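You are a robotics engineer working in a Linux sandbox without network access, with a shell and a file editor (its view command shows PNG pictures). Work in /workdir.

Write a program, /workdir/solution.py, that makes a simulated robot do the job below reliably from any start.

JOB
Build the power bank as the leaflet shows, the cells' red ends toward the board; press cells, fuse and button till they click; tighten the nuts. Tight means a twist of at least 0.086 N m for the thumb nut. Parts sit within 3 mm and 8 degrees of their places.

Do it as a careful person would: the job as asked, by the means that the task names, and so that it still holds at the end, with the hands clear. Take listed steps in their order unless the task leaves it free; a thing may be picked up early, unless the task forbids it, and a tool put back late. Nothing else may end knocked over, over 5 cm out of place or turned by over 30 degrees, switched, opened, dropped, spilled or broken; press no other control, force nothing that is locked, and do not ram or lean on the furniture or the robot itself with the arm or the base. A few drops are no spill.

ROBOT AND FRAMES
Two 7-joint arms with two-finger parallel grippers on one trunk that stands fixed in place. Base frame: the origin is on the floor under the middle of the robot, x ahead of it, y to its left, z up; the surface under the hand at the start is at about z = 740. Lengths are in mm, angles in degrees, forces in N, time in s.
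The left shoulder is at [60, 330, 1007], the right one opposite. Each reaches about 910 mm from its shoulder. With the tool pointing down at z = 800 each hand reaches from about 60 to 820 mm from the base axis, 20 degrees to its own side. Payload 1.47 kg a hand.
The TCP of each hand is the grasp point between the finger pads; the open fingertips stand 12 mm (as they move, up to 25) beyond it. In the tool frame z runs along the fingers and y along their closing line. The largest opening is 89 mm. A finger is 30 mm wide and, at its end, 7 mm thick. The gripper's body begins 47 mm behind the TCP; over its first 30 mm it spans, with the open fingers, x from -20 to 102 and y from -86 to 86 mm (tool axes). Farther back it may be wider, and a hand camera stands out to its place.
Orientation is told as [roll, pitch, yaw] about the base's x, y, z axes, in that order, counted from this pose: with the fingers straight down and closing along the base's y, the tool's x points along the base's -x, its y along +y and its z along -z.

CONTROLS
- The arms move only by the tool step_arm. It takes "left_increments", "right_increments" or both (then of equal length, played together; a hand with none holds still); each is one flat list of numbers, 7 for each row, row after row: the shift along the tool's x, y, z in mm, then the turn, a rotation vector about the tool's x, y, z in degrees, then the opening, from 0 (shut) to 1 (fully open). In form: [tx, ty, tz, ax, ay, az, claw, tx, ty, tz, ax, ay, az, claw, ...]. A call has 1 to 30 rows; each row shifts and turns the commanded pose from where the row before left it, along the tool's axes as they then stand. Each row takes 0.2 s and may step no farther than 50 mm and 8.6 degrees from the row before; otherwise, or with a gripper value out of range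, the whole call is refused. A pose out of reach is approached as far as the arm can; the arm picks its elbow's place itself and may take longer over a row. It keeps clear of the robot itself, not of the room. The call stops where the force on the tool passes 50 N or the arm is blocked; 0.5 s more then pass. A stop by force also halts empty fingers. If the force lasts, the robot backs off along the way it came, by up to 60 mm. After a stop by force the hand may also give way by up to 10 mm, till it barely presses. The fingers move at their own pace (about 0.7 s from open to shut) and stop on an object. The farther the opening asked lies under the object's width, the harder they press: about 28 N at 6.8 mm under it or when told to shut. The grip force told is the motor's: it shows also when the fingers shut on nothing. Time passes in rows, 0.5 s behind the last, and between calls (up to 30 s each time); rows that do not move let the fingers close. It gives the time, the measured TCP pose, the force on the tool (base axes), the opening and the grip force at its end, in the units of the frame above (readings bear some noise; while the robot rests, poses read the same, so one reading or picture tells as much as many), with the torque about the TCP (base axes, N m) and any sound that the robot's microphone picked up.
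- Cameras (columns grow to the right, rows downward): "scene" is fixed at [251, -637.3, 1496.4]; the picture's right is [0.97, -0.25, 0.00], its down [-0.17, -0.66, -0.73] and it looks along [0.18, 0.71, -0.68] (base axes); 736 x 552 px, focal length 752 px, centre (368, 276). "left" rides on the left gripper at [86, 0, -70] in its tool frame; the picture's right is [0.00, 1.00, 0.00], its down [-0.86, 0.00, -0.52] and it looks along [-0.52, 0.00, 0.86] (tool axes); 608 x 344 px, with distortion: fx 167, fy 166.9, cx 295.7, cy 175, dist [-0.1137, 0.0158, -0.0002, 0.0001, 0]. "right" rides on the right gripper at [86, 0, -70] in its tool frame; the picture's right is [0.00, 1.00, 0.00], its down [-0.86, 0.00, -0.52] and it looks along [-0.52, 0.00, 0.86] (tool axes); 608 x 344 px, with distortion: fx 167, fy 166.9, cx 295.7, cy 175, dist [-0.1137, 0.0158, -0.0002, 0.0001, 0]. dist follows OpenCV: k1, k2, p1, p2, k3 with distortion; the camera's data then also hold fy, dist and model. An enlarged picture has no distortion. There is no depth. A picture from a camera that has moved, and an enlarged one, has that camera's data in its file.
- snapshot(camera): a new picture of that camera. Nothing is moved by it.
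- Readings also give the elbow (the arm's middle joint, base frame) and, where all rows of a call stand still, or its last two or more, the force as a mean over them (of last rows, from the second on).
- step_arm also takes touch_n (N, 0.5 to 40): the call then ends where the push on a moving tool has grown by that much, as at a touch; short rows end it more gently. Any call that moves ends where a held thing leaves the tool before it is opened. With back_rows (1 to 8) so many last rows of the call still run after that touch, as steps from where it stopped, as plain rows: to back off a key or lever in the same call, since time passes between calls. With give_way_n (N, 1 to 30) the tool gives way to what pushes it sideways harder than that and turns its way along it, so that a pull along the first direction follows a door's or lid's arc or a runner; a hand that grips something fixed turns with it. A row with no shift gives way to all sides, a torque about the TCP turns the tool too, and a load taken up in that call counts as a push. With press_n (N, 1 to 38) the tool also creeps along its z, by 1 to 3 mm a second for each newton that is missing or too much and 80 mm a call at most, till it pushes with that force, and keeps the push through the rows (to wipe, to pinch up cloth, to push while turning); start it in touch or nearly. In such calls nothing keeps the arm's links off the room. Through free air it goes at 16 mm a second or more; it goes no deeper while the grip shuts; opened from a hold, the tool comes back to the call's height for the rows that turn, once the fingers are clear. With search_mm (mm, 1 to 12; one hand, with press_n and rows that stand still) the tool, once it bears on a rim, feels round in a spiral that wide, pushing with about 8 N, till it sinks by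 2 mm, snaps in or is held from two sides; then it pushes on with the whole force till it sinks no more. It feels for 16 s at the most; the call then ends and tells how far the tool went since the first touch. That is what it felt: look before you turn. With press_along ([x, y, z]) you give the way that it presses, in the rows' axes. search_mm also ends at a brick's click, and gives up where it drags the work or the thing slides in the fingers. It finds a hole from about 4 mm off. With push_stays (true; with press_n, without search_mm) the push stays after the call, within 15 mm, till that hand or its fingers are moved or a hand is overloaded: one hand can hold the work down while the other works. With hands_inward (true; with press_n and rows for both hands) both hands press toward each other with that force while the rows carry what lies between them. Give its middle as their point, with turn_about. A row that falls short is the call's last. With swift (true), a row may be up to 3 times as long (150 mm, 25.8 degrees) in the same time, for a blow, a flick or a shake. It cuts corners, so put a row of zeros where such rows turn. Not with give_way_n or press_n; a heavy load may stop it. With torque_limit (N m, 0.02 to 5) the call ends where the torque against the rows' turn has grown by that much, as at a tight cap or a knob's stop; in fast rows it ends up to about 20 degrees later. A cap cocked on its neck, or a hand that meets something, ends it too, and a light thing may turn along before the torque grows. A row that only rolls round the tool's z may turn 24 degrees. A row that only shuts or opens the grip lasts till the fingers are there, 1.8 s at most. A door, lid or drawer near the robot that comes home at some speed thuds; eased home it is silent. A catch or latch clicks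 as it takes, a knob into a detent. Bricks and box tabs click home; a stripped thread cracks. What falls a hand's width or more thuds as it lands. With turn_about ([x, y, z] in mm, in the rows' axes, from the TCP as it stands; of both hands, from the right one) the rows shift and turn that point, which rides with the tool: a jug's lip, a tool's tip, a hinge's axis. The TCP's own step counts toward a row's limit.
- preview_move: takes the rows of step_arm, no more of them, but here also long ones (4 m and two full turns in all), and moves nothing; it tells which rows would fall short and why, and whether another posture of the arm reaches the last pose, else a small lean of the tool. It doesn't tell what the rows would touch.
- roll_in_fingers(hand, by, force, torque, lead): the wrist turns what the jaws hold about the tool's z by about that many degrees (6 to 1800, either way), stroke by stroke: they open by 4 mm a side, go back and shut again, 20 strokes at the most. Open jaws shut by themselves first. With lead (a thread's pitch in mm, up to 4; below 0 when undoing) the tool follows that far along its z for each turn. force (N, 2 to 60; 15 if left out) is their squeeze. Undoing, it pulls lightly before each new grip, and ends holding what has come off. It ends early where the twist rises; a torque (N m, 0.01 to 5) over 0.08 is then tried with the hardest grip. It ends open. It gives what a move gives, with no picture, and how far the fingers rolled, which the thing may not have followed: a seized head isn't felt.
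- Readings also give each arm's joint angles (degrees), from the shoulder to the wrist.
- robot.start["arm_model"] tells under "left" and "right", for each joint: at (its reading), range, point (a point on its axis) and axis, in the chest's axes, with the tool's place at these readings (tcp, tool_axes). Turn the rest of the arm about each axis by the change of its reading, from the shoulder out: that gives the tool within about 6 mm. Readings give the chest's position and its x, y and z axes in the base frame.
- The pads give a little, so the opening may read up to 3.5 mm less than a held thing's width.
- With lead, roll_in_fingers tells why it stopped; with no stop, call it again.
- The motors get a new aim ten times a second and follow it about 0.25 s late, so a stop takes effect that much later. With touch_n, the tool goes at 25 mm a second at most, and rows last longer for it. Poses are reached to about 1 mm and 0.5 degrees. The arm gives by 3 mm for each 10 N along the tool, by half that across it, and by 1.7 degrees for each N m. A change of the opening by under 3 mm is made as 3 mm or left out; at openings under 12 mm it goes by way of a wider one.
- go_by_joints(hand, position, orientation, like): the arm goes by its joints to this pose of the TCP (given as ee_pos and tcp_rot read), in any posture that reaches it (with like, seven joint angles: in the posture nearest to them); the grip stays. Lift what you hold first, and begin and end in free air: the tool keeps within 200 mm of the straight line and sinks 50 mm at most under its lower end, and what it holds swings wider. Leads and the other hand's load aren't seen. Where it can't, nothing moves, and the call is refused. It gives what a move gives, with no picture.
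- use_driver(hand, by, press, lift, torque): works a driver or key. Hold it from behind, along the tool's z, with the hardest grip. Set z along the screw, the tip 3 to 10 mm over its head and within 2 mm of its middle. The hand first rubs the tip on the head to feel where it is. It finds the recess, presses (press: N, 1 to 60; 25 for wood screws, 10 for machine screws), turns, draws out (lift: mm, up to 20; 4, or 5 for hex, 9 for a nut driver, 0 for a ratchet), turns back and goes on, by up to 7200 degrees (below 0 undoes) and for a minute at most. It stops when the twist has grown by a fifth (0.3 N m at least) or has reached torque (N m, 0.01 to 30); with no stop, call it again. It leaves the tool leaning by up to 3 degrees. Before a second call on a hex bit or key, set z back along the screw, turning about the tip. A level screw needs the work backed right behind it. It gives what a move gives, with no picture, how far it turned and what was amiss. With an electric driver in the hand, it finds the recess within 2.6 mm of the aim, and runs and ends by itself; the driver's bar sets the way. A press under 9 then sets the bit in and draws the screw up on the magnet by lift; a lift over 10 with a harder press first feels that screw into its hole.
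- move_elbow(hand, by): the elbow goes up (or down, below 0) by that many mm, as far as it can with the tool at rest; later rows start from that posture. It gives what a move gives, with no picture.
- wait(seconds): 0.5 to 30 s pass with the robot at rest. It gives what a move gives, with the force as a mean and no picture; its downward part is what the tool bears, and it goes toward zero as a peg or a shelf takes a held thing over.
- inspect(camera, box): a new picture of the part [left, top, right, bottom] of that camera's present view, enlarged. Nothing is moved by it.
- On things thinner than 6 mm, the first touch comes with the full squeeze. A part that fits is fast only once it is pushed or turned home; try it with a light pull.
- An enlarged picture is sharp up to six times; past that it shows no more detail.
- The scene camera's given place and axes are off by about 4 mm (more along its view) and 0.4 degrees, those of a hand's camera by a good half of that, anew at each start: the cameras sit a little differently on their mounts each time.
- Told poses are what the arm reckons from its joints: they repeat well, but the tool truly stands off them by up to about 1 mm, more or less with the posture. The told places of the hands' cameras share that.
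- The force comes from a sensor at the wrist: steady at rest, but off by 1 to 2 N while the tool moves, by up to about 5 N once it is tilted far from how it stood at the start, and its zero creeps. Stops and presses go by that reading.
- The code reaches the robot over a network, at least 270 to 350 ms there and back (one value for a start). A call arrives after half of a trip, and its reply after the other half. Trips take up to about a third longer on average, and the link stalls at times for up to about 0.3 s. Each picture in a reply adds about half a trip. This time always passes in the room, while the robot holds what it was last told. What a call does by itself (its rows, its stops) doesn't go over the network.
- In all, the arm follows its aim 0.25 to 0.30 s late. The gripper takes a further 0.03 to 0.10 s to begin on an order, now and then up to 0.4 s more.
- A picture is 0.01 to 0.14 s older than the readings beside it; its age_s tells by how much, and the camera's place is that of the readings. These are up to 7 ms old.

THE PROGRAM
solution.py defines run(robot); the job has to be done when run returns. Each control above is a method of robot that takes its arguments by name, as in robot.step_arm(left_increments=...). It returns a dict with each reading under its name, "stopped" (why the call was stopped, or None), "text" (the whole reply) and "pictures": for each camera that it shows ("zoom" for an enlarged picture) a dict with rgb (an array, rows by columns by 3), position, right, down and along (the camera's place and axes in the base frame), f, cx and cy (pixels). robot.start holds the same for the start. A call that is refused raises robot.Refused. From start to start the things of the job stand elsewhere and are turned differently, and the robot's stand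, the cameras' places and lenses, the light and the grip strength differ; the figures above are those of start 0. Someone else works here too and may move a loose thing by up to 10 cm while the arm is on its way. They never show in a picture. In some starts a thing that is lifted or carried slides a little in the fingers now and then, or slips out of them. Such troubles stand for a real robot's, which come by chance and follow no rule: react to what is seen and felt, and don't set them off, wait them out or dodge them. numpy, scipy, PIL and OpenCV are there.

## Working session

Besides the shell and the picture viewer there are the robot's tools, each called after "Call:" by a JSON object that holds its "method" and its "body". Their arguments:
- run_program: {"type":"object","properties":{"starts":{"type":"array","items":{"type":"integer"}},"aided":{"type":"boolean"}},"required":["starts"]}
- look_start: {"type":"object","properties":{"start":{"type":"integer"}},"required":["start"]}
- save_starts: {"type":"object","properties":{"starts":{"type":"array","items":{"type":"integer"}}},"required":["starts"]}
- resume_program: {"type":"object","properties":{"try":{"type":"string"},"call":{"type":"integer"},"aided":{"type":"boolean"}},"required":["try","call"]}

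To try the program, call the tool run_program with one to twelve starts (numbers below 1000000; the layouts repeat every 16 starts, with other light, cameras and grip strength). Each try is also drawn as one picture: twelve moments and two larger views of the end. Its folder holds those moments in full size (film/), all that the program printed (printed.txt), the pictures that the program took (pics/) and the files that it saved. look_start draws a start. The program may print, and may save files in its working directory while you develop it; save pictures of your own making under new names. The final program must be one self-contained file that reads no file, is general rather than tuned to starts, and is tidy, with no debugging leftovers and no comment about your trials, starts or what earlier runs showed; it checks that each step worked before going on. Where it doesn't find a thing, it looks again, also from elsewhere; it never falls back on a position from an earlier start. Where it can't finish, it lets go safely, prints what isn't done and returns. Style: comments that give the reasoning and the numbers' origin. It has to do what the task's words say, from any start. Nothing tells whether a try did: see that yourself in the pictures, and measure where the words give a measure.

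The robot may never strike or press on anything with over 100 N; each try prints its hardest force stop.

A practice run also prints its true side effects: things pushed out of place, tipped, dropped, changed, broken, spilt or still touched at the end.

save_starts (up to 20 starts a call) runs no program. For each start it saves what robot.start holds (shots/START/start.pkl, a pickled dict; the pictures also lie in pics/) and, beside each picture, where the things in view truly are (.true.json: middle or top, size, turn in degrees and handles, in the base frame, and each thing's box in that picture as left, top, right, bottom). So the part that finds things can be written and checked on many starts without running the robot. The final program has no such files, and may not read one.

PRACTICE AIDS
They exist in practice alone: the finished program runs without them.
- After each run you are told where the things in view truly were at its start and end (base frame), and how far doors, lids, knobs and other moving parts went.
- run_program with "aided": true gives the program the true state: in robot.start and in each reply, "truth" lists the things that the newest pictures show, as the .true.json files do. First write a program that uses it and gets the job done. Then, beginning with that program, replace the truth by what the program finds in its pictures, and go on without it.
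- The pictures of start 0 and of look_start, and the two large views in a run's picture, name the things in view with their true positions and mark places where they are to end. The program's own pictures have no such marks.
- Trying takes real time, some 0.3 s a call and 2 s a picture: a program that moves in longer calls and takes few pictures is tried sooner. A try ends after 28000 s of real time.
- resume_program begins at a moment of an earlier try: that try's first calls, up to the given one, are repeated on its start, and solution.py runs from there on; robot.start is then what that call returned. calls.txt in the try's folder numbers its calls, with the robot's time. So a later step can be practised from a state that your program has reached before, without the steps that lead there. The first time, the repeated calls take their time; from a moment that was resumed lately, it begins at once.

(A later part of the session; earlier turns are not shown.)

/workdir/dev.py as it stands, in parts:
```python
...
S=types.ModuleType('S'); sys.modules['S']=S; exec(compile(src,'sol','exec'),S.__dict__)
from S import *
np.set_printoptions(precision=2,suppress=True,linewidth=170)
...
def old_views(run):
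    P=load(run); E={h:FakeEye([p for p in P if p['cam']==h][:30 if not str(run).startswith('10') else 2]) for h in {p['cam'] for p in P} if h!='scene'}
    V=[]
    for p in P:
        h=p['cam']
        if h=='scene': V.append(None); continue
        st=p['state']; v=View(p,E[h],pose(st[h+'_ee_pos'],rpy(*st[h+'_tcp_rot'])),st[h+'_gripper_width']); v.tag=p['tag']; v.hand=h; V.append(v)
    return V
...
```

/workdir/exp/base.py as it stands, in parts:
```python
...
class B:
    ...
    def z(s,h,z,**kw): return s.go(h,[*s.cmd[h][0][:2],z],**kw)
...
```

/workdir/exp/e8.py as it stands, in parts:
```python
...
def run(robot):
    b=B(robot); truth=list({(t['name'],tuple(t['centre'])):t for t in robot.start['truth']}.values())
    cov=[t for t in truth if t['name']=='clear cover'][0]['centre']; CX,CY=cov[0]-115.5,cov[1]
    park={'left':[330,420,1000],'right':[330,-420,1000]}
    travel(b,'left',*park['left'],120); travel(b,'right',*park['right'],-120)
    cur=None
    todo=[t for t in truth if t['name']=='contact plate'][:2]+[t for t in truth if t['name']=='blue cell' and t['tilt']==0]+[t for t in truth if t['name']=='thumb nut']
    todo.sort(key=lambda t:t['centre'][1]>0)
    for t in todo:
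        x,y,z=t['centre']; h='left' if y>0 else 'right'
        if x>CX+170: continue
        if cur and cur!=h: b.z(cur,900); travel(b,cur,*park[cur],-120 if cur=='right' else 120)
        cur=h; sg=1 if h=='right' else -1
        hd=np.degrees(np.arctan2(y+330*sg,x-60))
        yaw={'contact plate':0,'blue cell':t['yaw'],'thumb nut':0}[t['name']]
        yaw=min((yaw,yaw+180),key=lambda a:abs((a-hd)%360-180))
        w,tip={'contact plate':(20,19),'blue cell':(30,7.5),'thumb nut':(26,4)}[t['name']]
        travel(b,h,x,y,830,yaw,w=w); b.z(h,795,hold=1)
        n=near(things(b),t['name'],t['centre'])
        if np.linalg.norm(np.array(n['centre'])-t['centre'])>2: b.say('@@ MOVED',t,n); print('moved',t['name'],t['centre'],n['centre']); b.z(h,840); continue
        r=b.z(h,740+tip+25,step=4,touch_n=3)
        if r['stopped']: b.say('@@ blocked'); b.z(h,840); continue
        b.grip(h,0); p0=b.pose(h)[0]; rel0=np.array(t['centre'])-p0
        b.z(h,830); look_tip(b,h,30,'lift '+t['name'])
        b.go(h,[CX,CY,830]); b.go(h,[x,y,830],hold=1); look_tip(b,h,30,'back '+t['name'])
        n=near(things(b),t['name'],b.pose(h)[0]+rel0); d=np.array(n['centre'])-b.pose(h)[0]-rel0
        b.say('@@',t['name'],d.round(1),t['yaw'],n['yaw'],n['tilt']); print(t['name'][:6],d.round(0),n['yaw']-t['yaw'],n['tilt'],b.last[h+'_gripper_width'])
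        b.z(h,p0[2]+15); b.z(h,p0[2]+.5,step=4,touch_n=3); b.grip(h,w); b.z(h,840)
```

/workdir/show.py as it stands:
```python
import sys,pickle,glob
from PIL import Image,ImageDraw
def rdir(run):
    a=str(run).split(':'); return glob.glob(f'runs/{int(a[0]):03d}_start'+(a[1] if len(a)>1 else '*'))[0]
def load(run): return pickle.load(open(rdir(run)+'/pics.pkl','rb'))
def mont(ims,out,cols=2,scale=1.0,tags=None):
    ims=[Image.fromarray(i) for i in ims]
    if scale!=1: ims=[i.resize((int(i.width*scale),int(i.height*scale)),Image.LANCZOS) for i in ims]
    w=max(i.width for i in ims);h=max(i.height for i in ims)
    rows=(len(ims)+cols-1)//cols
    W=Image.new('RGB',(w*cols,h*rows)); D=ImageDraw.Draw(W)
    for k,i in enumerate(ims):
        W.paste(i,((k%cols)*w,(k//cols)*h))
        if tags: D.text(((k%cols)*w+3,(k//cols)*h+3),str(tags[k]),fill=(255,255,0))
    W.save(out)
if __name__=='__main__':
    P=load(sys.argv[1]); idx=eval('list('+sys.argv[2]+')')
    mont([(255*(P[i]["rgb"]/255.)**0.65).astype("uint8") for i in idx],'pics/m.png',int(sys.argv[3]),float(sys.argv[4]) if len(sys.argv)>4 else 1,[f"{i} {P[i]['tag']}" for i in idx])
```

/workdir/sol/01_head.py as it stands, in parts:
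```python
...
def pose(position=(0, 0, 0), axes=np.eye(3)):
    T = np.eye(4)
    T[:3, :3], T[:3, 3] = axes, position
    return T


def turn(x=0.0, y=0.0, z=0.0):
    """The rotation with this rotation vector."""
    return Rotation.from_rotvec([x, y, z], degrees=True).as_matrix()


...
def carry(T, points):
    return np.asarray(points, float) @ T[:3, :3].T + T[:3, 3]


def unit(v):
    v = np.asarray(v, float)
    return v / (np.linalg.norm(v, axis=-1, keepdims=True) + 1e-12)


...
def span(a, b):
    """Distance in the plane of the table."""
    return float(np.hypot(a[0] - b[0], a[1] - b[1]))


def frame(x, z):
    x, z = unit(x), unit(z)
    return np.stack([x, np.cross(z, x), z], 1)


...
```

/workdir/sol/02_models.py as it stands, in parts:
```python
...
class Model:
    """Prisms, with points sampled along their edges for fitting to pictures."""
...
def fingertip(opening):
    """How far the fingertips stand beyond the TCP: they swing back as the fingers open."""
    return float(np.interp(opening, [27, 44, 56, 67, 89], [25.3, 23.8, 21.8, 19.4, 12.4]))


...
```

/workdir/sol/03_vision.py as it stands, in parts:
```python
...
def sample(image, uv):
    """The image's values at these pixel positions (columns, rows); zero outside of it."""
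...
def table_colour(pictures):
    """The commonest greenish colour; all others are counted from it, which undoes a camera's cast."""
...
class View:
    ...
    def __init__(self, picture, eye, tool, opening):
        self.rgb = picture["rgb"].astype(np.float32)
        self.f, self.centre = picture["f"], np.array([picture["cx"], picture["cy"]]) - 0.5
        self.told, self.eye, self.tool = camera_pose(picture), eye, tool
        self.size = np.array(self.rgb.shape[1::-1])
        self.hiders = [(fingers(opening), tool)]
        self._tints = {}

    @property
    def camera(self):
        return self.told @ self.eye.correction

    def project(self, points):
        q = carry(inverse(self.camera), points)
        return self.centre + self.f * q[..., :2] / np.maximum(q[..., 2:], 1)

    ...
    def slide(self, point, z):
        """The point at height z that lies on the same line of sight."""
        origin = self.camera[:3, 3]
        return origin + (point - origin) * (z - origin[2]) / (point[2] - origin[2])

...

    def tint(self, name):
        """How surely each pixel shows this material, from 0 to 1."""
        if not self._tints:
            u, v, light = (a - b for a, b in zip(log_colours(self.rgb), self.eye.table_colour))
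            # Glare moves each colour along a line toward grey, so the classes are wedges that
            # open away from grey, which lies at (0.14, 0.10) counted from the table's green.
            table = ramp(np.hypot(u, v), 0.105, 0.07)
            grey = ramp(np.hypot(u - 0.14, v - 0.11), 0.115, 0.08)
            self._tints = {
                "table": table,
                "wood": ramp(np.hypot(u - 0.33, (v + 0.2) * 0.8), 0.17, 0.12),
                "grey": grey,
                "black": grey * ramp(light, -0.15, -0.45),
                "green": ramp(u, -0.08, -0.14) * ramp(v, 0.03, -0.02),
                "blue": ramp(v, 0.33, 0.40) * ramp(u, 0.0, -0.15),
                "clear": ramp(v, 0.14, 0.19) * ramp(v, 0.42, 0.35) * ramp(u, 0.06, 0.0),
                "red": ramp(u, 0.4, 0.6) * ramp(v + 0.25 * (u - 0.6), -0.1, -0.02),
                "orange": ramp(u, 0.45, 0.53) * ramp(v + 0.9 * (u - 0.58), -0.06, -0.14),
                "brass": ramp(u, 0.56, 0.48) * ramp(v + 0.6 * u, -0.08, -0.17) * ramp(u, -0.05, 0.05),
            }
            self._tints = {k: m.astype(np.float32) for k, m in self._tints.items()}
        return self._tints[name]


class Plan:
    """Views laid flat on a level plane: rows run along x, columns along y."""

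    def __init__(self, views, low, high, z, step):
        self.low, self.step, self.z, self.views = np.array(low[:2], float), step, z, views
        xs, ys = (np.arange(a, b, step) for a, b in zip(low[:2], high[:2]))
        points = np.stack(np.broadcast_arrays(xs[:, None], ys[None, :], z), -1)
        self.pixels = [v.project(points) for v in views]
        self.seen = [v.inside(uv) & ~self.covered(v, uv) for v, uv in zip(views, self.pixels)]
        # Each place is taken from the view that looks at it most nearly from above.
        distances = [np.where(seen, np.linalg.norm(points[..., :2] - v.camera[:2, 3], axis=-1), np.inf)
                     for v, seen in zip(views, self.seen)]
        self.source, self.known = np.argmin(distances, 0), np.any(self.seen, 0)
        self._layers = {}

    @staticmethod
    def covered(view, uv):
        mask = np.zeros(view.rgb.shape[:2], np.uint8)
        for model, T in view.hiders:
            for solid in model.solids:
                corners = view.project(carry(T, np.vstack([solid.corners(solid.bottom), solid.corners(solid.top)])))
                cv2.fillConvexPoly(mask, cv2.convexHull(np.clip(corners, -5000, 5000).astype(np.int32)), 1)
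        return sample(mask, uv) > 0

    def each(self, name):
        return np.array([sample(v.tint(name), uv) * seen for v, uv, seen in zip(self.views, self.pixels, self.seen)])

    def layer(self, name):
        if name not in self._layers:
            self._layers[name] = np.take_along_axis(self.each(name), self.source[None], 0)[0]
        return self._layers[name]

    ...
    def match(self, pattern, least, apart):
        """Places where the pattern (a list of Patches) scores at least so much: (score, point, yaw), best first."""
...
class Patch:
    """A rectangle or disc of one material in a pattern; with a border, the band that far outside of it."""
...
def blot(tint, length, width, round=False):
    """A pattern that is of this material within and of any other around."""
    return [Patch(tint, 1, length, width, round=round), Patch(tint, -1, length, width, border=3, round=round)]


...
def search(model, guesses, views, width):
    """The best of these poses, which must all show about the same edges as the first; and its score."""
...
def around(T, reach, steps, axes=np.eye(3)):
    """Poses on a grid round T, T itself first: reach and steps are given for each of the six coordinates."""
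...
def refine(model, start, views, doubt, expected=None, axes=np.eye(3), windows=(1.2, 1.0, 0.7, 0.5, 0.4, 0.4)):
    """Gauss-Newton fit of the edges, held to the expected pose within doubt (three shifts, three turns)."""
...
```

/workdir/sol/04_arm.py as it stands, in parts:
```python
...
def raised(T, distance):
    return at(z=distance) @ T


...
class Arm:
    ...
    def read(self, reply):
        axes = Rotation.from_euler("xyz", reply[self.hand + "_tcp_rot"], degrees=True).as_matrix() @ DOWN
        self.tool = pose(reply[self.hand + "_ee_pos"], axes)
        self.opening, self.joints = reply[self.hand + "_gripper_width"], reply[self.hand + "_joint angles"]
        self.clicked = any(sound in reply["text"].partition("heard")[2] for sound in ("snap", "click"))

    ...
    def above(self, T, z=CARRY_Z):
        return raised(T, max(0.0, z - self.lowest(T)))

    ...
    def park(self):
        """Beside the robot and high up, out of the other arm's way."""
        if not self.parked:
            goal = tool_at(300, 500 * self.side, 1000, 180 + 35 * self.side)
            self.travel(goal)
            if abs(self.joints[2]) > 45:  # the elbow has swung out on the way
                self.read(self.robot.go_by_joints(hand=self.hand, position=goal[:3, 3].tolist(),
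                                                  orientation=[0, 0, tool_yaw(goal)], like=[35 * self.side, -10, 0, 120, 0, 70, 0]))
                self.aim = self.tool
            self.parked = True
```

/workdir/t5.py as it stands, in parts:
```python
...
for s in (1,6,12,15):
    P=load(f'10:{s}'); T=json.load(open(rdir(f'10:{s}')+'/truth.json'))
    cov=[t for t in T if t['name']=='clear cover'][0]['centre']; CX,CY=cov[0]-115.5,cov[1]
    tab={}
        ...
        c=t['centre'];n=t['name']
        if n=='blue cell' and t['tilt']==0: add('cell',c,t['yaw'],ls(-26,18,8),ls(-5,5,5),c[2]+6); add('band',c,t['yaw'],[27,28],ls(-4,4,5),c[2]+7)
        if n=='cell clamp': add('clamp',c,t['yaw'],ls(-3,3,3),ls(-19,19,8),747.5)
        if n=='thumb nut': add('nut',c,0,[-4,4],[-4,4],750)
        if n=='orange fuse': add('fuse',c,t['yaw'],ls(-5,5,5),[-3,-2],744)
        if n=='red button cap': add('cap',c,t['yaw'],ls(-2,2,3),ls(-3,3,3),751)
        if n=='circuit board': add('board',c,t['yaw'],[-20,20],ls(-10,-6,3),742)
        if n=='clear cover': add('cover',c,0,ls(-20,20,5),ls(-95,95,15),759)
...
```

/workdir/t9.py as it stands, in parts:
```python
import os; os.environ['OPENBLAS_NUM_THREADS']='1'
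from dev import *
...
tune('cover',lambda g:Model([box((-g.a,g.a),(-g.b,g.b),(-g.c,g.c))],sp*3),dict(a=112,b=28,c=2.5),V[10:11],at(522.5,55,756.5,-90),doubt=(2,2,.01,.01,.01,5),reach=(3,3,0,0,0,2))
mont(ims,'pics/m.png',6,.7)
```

```bash
cd /workdir && sed -i 's/like=\[35 \* self.side, -10, 0, 120, 0, 70, 0\]/like=[-35, -30, 0, 140, 0, 70, 0]/; s/abs(self.joints\[2\]) > 45/abs(self.joints[2]) > 60/' sol/04_arm.py && cat > sol/05_kit.py <<'E'
# ---------------------------------------------------------------- the kit and the leaflet

@dataclass
class Rest:
    """A way in which a part can lie: the axis that is up, the one along its length, and its size from above."""
    up: np.ndarray
    along: np.ndarray
    length: float
    width: float
    round: bool = False

    def axes(self, yaw):
        return turn(z=yaw) @ frame(self.along, self.up).T


@dataclass
class Grip:
    """A way to hold a part: to seat it, to turn it upright by way of the other hand, or just to shift it."""
    use: str
    up: np.ndarray      # the part's axis that points at the hand
    across: np.ndarray  # the one along which the fingers close
    width: float
    middles: tuple      # where the fingers' middle may lie along across x up, the best first
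    tips: tuple         # where their tips may lie along up, the best first

    def holds(self):
        """The tool's poses in the part's frame, each with a cost."""
        side = np.cross(self.across, self.up)
        for middle in self.middles:
            for rank, tip in enumerate(self.tips):
                for x in (side, -side):
                    if self.use != "turn" or x[2] < 0:  # the top must stick out away from the camera
                        yield (pose(middle * side + (tip + fingertip(self.width)) * self.up, frame(x, -self.up)),
                               (abs(middle) - abs(self.middles[0])) / 20 + rank * 0.3)


@dataclass
class Kind:
    name: str
    model: Model
    tint: str
    rests: list
    grips: list
    turns: int          # how many turns about z leave it the same
    slack: float        # a part that stops higher than this over its seat has missed its guides
    forces: tuple = ()  # pushes to try, one after the other, till it clicks
    axis: np.ndarray = None  # if it is round about one
    taken: Grip = None       # how the second hand takes it

    def symmetries(self):
        return [at(yaw=360 * i / self.turns) for i in range(self.turns)]

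    def upright(self, T):
        """A lying round part looks the same however it is rolled: the roll that its rests and grips reckon with."""
        if self.axis is None or abs(T[2, :3] @ self.axis) > 0.7:
            return T
        along = T[:3, :3] @ self.axis
        return pose(T[:3, 3], frame(along, UP - along[2] * along) @ frame(self.axis, X if self.axis[2] else UP).T)

    def level(self, T):
        """The nearest pose in which it lies flat."""
        T = self.upright(T)
        up = T[:3, np.abs(T[2, :3]).argmax()]
        return pose(T[:3, 3], swivel(up * np.sign(up[2]), UP) @ T[:3, :3])

    def foot(self, T):
        return carry(T, self.model.corners)[:, 2].min()


def swivel(a, b):
    """The least rotation that takes direction a to b."""
    normal = np.cross(a, b)
    return turn(*unit(normal) * np.degrees(np.arctan2(np.linalg.norm(normal), a @ b)))


def both_ways(*distances):
    return (0, *distances, *(-d for d in distances))


# A finger is 30 mm wide. To be turned, a part is held with its top 6 to 9 mm beside the
# fingers, and the second hand takes it 1.5 mm less deep than that.
PLATE_RESTS = [Rest(UP, X, 49, 5), Rest(Y, X, 49, 24)]
PLATE_FLAT = [Grip("turn", Y, X, 49, (-11,), (-0.8,)), Grip("shift", Y, X, 49, both_ways(10, 20), (-0.8,)),
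              Grip("shift", Y, UP, 24, both_ways(10, 20, 30), (-0.8,))]


def plate_kind(tip):
    grip = Grip("seat", UP, Y, 3.1, (0,), (tip,))
    return Kind("contact plate", PLATE, "green", PLATE_RESTS, [grip, *PLATE_FLAT], 2, 3.0, taken=grip)


PLATES = plate_kind(5.5)
END_PLATE = plate_kind(8.5)  # the fingers don't fit between the case's corner posts, so they stay over its rim
CELLS = Kind("cell", CELL, "blue", [Rest(UP, X, 60, 18)],
             [Grip("seat", UP, Y, CELL_D, both_ways(6, 12), (-2.8, -1.4)),
              Grip("shift", UP, Y, CELL_D, (18, -18, 26, -26), (-2.8, -1.4)),
              Grip("shift", UP, X, 64.6, both_ways(10), (-3, 0))], 1, 4.0, (14, 22, 30, 36), X)
CLAMPS = Kind("cell clamp", CLAMP, "grey", [Rest(UP, X, 49, 14)],
              [Grip("seat", UP, Y, 14, both_ways(5), (-2.2,)),
               Grip("shift", UP, Y, 14, both_ways(12, 20, 28), (-2.2, 0)),
               Grip("shift", UP, X, 49, both_ways(8, 15), (-2.2, 0))], 2, 2.5)
BOARDS = Kind("circuit board", BOARD, "green", [Rest(UP, X, 46, 46)],
              [Grip("seat", UP, X, 16, (4,), (5.5,))], 1, 2.0)  # by the switch, clear of the fuse's holder
FUSES = Kind("fuse", FUSE, "orange", [Rest(Y, X, 19, 11)],
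             [Grip("turn", Y, X, 19, (-16,), (-1.8,)), Grip("shift", Y, X, 19, both_ways(7, 14), (-1.8, 0)),
              Grip("shift", Y, UP, 17.5, both_ways(9, 18), (-1.8,))], 2, 7.0, (10, 16, 22, 28, 34),
             taken=Grip("seat", UP, X, 19, (9,), (0.5,)))  # the fingers stand aside, clear of the case's wall
CAPS = Kind("button cap", CAP, "red", [Rest(X, UP, 16, 13), Rest(UP, X, 13, 13, True)],
            [Grip("seat", UP, Y, 13, (0,), (1,)), Grip("shift", UP, Y, 13, both_ways(6, 11), (1,)),
             Grip("turn", X, Y, 13, (15.5,), (-4, -2)), Grip("shift", X, Y, 13, both_ways(8, 15), (-4, -2)),
             Grip("shift", X, UP, 16, both_ways(8, 14), (-4, 1))], 24, 2.8, (10, 16, 24), UP,
            Grip("seat", UP, Y, 13, (0,), (1,)))
COVERS = Kind("cover", COVER, "clear", [Rest(UP, X, 224, 56)],
              [Grip("seat", UP, Y, 56, both_ways(15, 30), (-1.5,))], 1, 2.5)
NUTS = Kind("thumb nut", NUT, "brass", [Rest(UP, X, 16, 16, True), Rest(X, UP, 11, 16)],
            [Grip("seat", UP, Y, 15.8, (0,), (-2.5, 0)), Grip("shift", UP, Y, 15.8, (6, -6, 11, -11), (-2.5, 2)),
             Grip("turn", X, Y, 15.8, (16.5,), (-4.5, -2)), Grip("shift", X, Y, 15.8, both_ways(8, 14), (-4.5, -2))],
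            24, 9.0, axis=UP, taken=Grip("shift", UP, Y, 15.8, (0,), (0,)))

BOARD_SEAT = at(0, BOARD_Y, BOARD_Z + 1, -90)
COVER_TOP = RIM + 5
STUD = Model([rod(0, 0, 4, (COVER_TOP - 3, STUD_TOP), "brass", rounding=(0, 1))], 0.5)


@dataclass
class Step:
    kind: Kind
    seat: np.ndarray        # the part's pose in the case
    lowest_tip: float = 0.0  # where the fingers must let it drop, how far down they may go


# The leaflet's order. It leaves free whether the fuse or the cap comes first.
STEPS = [*(Step(PLATES, at(0, y, FLOOR + 12)) for y in PLATE_Y[:2]),
         Step(END_PLATE, at(0, PLATE_Y[2], FLOOR + 12), RIM + 0.3),
         *(Step(CELLS, at(x, y, FLOOR + CELL_D / 2, -90), RIM + 0.5) for y in BAY_Y for x in BAY_X),
         *(Step(CLAMPS, at(0, y, CELL_TOP + 3.7)) for y in BAY_Y),
         Step(BOARDS, BOARD_SEAT),
         Step(FUSES, BOARD_SEAT @ at(0.95, 17.1, 8.8 + 5.5)),
         Step(CAPS, BOARD_SEAT @ at(0, 0, 13 + 8)),
         Step(COVERS, at(0, 0, RIM + 2.5, -90)),
         *(Step(NUTS, at(x, y, COVER_TOP + 5.5)) for x, y in STUDS)]


# ---------------------------------------------------------------- finding and measuring parts

def sightings(kind, views, low, high, table_z, step, least):
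    """Places that look like such a part from above, best first: (score, pose, rest)."""
    found = []
    for rest in kind.rests:
        heights = kind.model.corners @ rest.up
        plan = Plan(views, low, high, table_z + 0.75 * np.ptp(heights), step)
        for score, point, yaw in plan.match(blot(kind.tint, rest.length, rest.width, rest.round), least, max(12, rest.length / 2)):
            found.append((score, pose((*point[:2], table_z - heights.min()), rest.axes(yaw)), rest))
    return sorted(found, key=lambda f: -f[0])


def on_sight_line(T, view, rises):
    return [pose(view.slide(T[:3, 3], T[2, 3] + rise), T[:3, :3]) for rise in rises]


def recognise(kind, T, rest, view):
    """Fits a sighting in one view from above, trying each way round and each height that it might lie at."""
    model, options = kind.model, []
    spin = 0 if rest.round else 12 if rest.length < 100 else 3
    for yaw in [0] if rest.round else range(0, 360, 90 if rest.length == rest.width else 180):
        guess = pose(T[:3, 3], turn(z=yaw) @ T[:3, :3])
        for reach, step, width in ((6, 1.5, 1.5), (1.5, 0.75, 0.8)):
            guess, _ = search(model, around(guess, (reach, reach, 0, 0, 0, spin * reach / 6),
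                                            (step, step, 1, 1, 1, max(spin, 1) * step / 6)), [view], width)
            guess, score = search(model, on_sight_line(guess, view, np.arange(0, 46, 3) + T[2, 3] - guess[2, 3]), [view], width)
        options.append((score, guess))
    return refine(model, max(options, key=lambda o: o[0])[1], [view], (2, 2, 2, 0.2, 0.2, 4))


def measure(kind, T, views, table_z):
    """Fits a part in views from several places; the first is from above and has given T."""
    model = kind.model
    T, _ = search(model, on_sight_line(T, views[0], sorted(np.arange(-24, 25, 1.5), key=abs)), views, 1.2)
    tilts = [0 if abs(T[2, i]) > 0.7 or (kind.axis is not None and kind.axis[i]) else 18 for i in range(3)]
    leaning, _ = search(model, around(T, (1, 1, 1, *tilts), (1, 1, 1, 4.5, 4.5, 4.5), T[:3, :3]), views, 0.8)
    leaning = refine(model, leaning, views, (2, 2, 2, 4, 4, 4))
    flat = refine(model, kind.level(T), views, (2, 2, 2, 0.1, 0.1, 4))
    if abs(kind.foot(flat.pose) - table_z) < 1.5:  # it lies on the table, whose height was felt
        flat = refine(model, flat.pose, views, (2, 2, 0.2, 0.1, 0.1, 4), raised(flat.pose, table_z - kind.foot(flat.pose)))
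    fit = leaning if leaning.match > flat.match + 0.08 else flat
    if kind is CAPS:
        fit.pose = hole_down(fit.pose, views)
    fit.pose = kind.upright(fit.pose)
    return fit


def hole_down(T, views):
    """The cap's pose with its hole at -z. Only that dark spot tells its ends apart."""
    facing = [T[:3, 2] @ unit(view.camera[:3, 3] - T[:3, 3]) for view in views]
    best = np.abs(facing).argmax()
    end, view = np.sign(facing[best]), views[best]
    if abs(facing[best]) < 0.25:
        return T
    spot, face = (np.median(sample(view.rgb[..., 0], view.project(carry(T, rod(0, 0, d, (0, 0)).corners(8 * end)))))
                  for d in (2, 8))
    note("cap end", facing, spot, face)  # dev
    return T if (spot < 0.8 * face) == (end < 0) else T @ pose(axes=turn(x=180))


def colour_share(kind, T, view):
    """How much of the part's outline in this view is filled with its colour."""
    mask = silhouette(kind.model, T, view)
    return float(view.tint(kind.tint)[mask].mean()) if mask.any() else 0.0


E
python3 - <<'E'
s=open('/workdir/sol/03_vision.py').read()
old=s[s.index("    @staticmethod\n    def covered"):s.index("    def each(")]
s=s.replace(old,'''    @staticmethod
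    def covered(view, uv):
        return sample(np.any([silhouette(*hider, view) for hider in view.hiders], 0).astype(np.uint8), uv) > 0

''')
s=s.replace('''class Plan:''','''def silhouette(model, T, view):
    mask = np.zeros(view.rgb.shape[:2], np.uint8)
    for solid in model.solids:
        corners = view.project(carry(T, np.vstack([solid.corners(solid.bottom), solid.corners(solid.top)])))
        cv2.fillConvexPoly(mask, cv2.convexHull(np.clip(np.round(corners), -5000, 5000).astype(np.int32)), 1)
    return mask > 0


class Plan:''')
s=s.replace('''    def tint(self, name):''','''    def behind(self, things):
        """The same view, for fitting something that these (model, pose) pairs may hide."""
        view = copy(self)
        view.hiders = self.hiders + list(things)
        return view

    def tint(self, name):''')
s=s.replace('''            self._tints = {
                "table": table,''','''            tints = {
                "table": table,''').replace("self._tints = {k: m.astype(np.float32) for k, m in self._tints.items()}","self._tints.update({k: m.astype(np.float32) for k, m in tints.items()})")
open('/workdir/sol/03_vision.py','w').write(s)
E
sed -i 's/^from S import \*/from S import *\nS.note=lambda *a:None/' dev.py
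cat > t11.py <<'E'
import os; os.environ['OPENBLAS_NUM_THREADS']='1'
from dev import *
ims=[]
for s in (1,6,12,15):
    V=old_views(f'10:{s}'); truth=json.load(open(rdir(f'10:{s}')+'/truth.json'))
    for v in V[:4]: v.eye.table_colour=table_colour([{'rgb':w.rgb} for w in V if w.eye is v.eye and w.tag=='survey'])
    t=time.time(); plan=Plan(V[:4],(170,-380),(860,380),760,3)
    pat=[Patch("grey",1,216,50),Patch("grey",-1,224,56,border=8),Patch("wood",.5,224,56,border=6)]
    cov=[t for t in truth if t['name']=='clear cover'][0]['centre']
    print(s,'case',cov[0]-115.5,cov[1],[(round(a,2),b[:2],c) for a,b,c in plan.match(pat,.3,60)],round(time.time()-t,1))
    for K,n in((PLATES,'contact plate'),(CELLS,'blue cell'),(CLAMPS,'cell clamp'),(BOARDS,'circuit board'),(FUSES,'orange fuse'),(CAPS,'red button cap'),(COVERS,'clear cover'),(NUTS,'thumb nut')):
        t=time.time(); F=sightings(K,V[:4],(170,-380),(860,380),740,2,.2); out=[]
        for sc,T,r in F:
            d=min([span(T[:3,3],q['centre']) for q in truth if q['name']==n]); out.append(f"{sc:.2f}"+(f"*{d:.0f}" if d<15 else f"({T[0,3]-cov[0]+115.5:.0f},{T[1,3]-cov[1]:.0f})"))
        print('  ',n,sum(q['name']==n for q in truth),' '.join(out[:9]),f'{time.time()-t:.1f}s')
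    pal=np.array([(120,160,130),(200,160,100),(200,200,200),(0,0,0),(0,255,0),(0,0,255),(120,200,255),(255,0,0),(255,128,0),(255,255,0),(255,0,255)],np.uint8)
    plan=Plan(V[:4],(170,-380),(860,380),745,1.5)
    L=np.array([plan.layer(t)*(1.01 if t=='black' else 1) for t in TINTS]+[np.full(plan.known.shape,.4)]); ims.append(pal[L.argmax(0)])
mont(ims,'pics/m.png',2,1.3)
E
python3 t11.py
```

```text
1 case 557.5 -95.0 [(1.47, array([563., -95.]), np.float64(90.0)), (1.01, array([557., -35.]), np.float64(90.0)), (0.95, array([ 560., -155.]), np.float64(90.0)), (0.7, array([554.,  25.]), np.float64(96.0)), (0.6, array([707., 274.]), np.float64(93.0)), (0.59, array([ 557., -215.]), np.float64(87.0)), (0.5, array([ 281., -272.]), np.float64(87.0)), (0.49, array([272.,  85.]), np.float64(111.0)), (0.47, array([ 272., -146.]), np.float64(108.0)), (0.44, array([629., 265.]), np.float64(174.0)), (0.44, array([ 284., -206.]), np.float64(87.0)), (0.42, array([335., 262.]), np.float64(12.0))] 1.3
   contact plate 3 0.71*1 0.65(178,-171) 0.60*4 0.57(166,-171) 0.51*1 0.44(170,-145) 0.41(-48,-283) 0.34(-106,83) 0.33(-154,79) 1.6s
   blue cell 4 0.90*4 0.88*5 0.87*6 0.81*5 0.38(-64,65) 0.36(-68,5) 0.36(-52,137) 0.36(-170,181) 0.35(138,151) 0.8s
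   cell clamp 2 0.85*2 0.83*2 0.55(-4,-109) 0.54(-2,97) 0.54(180,449) 0.54(-20,79) 0.54(180,299) 0.52(26,79) 0.52(-20,-91) 0.8s
   circuit board 1 0.38*13 0.27(156,-173) 0.8s
   orange fuse 1 0.88*6 0.30(-130,-285) 0.21*13 0.21(-142,-283) 0.4s
   red button cap 1 0.91*1 0.90*3 0.74(132,213) 0.71(134,213) 0.65(-60,69) 0.63(-54,135) 0.60(-166,175) 0.60(-62,69) 0.57(-54,133) 0.5s
   clear cover 1 0.87*9 0.37(124,107) 0.32(124,-117) 1.5s
   thumb nut 3 0.98(-96,-95) 0.97*4 0.93*2 0.93(-96,-95) 0.92*0 0.89*1 0.88*2 0.80*1 0.55(20,123) 0.6s
6 case 557.5 5.0 [(1.46, array([557.,   4.]), np.float64(90.0)), (1.02, array([560.,  64.]), np.float64(87.0)), (0.92, array([554., -56.]), np.float64(87.0)), (0.7, array([557., 124.]), np.float64(93.0)), (0.56, array([ 557., -116.]), np.float64(90.0)), (0.54, array([629., 280.]), np.float64(6.0)), (0.53, array([629., 352.]), np.float64(177.0)), (0.53, array([ 236., -272.]), np.float64(93.0)), (0.53, array([ 305., -275.]), np.float64(87.0)), (0.53, array([317., 352.]), np.float64(3.0)), (0.49, array([233., 271.]), np.float64(90.0)), (0.44, array([233.,  79.]), np.float64(90.0))] 1.4
   contact plate 3 0.88*4 0.78*4 0.72*4 0.48(-74,-191) 0.47(-78,-193) 0.43(-88,-211) 0.39(-152,1) 0.37(-150,39) 0.37(-102,3) 1.7s
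   blue cell 4 0.86*4 0.86*4 0.84*8 0.81*4 0.38(-190,99) 0.36(-186,159) 0.33(-54,37) 0.32(170,231) 0.32(-86,-15) 0.9s
   cell clamp 2 0.89*6 0.87*4 0.86(120,71) 0.57(116,-69) 0.55(-74,-205) 0.55(-348,349) 0.54(164,367) 0.54(182,349) 0.54(-330,-379) 0.7s
   circuit board 1 0.29*3 0.25(-126,19) 0.24(-82,-183) 0.20(-126,59) 0.7s
   orange fuse 1 0.87*4 0.38(-122,-373) 0.32(-146,-371) 0.31(-120,-289) 0.25(-146,-283) 0.23(-156,-291) 0.22*10 0.21(-158,-375) 0.3s
   red button cap 1 0.89*4 0.85*4 0.83(112,205) 0.81(-54,41) 0.78(112,205) 0.78(-186,161) 0.77(-54,39) 0.68(-186,161) 0.21*8 0.4s
   clear cover 1 0.79*6 0.32(122,115) 0.31(118,-109) 1.6s
   thumb nut 3 0.96*3 0.95*3 0.93(-180,-59) 0.93*4 0.93(-180,-59) 0.90*5 0.88*3 0.87*3 0.69(176,-287) 0.5s
12 case 407.5 5.0 [(1.47, array([407.,   4.]), np.float64(90.0)), (1.02, array([410.,  64.]), np.float64(90.0)), (0.93, array([410., -56.]), np.float64(90.0)), (0.68, array([407., 124.]), np.float64(90.0)), (0.6, array([ 404., -116.]), np.float64(87.0)), (0.56, array([689.,  73.]), np.float64(90.0)), (0.53, array([317., 352.]), np.float64(3.0)), (0.53, array([626., 352.]), np.float64(177.0)), (0.5, array([629., 277.]), np.float64(0.0)), (0.47, array([410., 286.]), np.float64(78.0)), (0.45, array([695., 133.]), np.float64(75.0)), (0.43, array([464., 355.]), np.float64(0.0))] 1.2
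   contact plate 3 0.78*1 0.61(-108,-109) 0.59(-104,-101) 0.55(-88,-79) 0.52(-92,-79) 0.52(306,-211) 0.48(290,-193) 0.43(304,-197) 0.43*1 1.5s
   blue cell 4 0.87*4 0.86*2 0.83*0 0.83*3 0.40(172,147) 0.38(-72,-203) 0.38(-104,113) 0.35(-72,-143) 0.35(-154,193) 0.8s
   cell clamp 2 0.87*0 0.85*1 0.71(330,-143) 0.71(114,73) 0.69(330,-77) 0.68(330,-117) 0.67(330,65) 0.64(332,-53) 0.62(312,-247) 0.8s
   circuit board 1 0.65*4 0.37(304,-197) 0.29(-114,-113) 0.26(-84,-73) 0.25(-118,-83) 0.21(-80,-107) 0.7s
   orange fuse 1 0.84*4 0.39(224,-375) 0.37(224,-319) 0.31(224,-337) 0.29(224,-361) 0.27(226,-349) 0.25*14 0.24(-130,-371) 0.3s
   red button cap 1 0.95*2 0.90*4 0.75(304,-199) 0.75(-154,189) 0.70(-100,109) 0.68(176,87) 0.66(-154,189) 0.64(-72,-207) 0.60(-100,109) 0.5s
   clear cover 1 0.80*3 0.31(112,-115) 0.29(116,109) 0.20(312,-49) 1.4s
   thumb nut 3 0.98*1 0.98*3 0.97(110,-157) 0.96*2 0.95*4 0.92(110,-157) 0.91*4 0.91*1 0.73(320,-31) 0.5s
15 case 407.5 105.0 [(1.47, array([410., 106.]), np.float64(90.0)), (1.03, array([407., 166.]), np.float64(90.0)), (0.96, array([407.,  46.]), np.float64(90.0)), (0.7, array([410., 226.]), np.float64(90.0)), (0.64, array([410., -14.]), np.float64(90.0)), (0.59, array([716.,  61.]), np.float64(87.0)), (0.57, array([710., -38.]), np.float64(87.0)), (0.57, array([347., 358.]), np.float64(0.0)), (0.52, array([464., 358.]), np.float64(0.0)), (0.51, array([725., 121.]), np.float64(81.0)), (0.5, array([623., 367.]), np.float64(177.0)), (0.48, array([668., 205.]), np.float64(75.0))] 1.3
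   contact plate 3 0.59(202,-47) 0.49*2 0.48(174,-61) 0.48(276,-205) 0.47(192,-73) 0.45(278,-181) 0.43(208,-55) 0.41(276,-187) 0.40(196,-71) 1.4s
   blue cell 4 0.92*7 0.91*3 0.90*8 0.89*4 0.38(50,217) 0.37(-180,55) 0.37(48,155) 0.36(282,-109) 0.36(-160,191) 0.7s
   cell clamp 2 0.93(114,73) 0.84*4 0.72*3 0.71(248,-223) 0.70(250,-197) 0.65(114,-77) 0.63(2,-99) 0.60(250,-171) 0.59(2,107) 0.6s
   circuit board 1 0.45*4 0.38(276,-189) 0.27(200,-75) 0.23(210,-49) 0.20(266,-209) 0.7s
   orange fuse 1 0.86*1 0.51(224,-475) 0.45(-136,-329) 0.44(224,-459) 0.42(224,-307) 0.42(-114,-299) 0.42(224,-427) 0.41(224,-443) 0.40(224,-391) 0.4s
   red button cap 1 0.91*2 0.91*1 0.76(48,153) 0.76(48,153) 0.68(142,197) 0.68(276,-193) 0.66(-156,193) 0.63(-180,-11) 0.62(142,199) 0.6s
   clear cover 1 0.80*1 0.39(116,113) 0.29(114,-119) 1.4s
   thumb nut 3 0.99*5 0.96(-102,-91) 0.96*2 0.93*0 0.93(-102,-91) 0.91*5 0.76(290,-217) 0.71(292,-217) 0.69(298,-71) 0.4s
```

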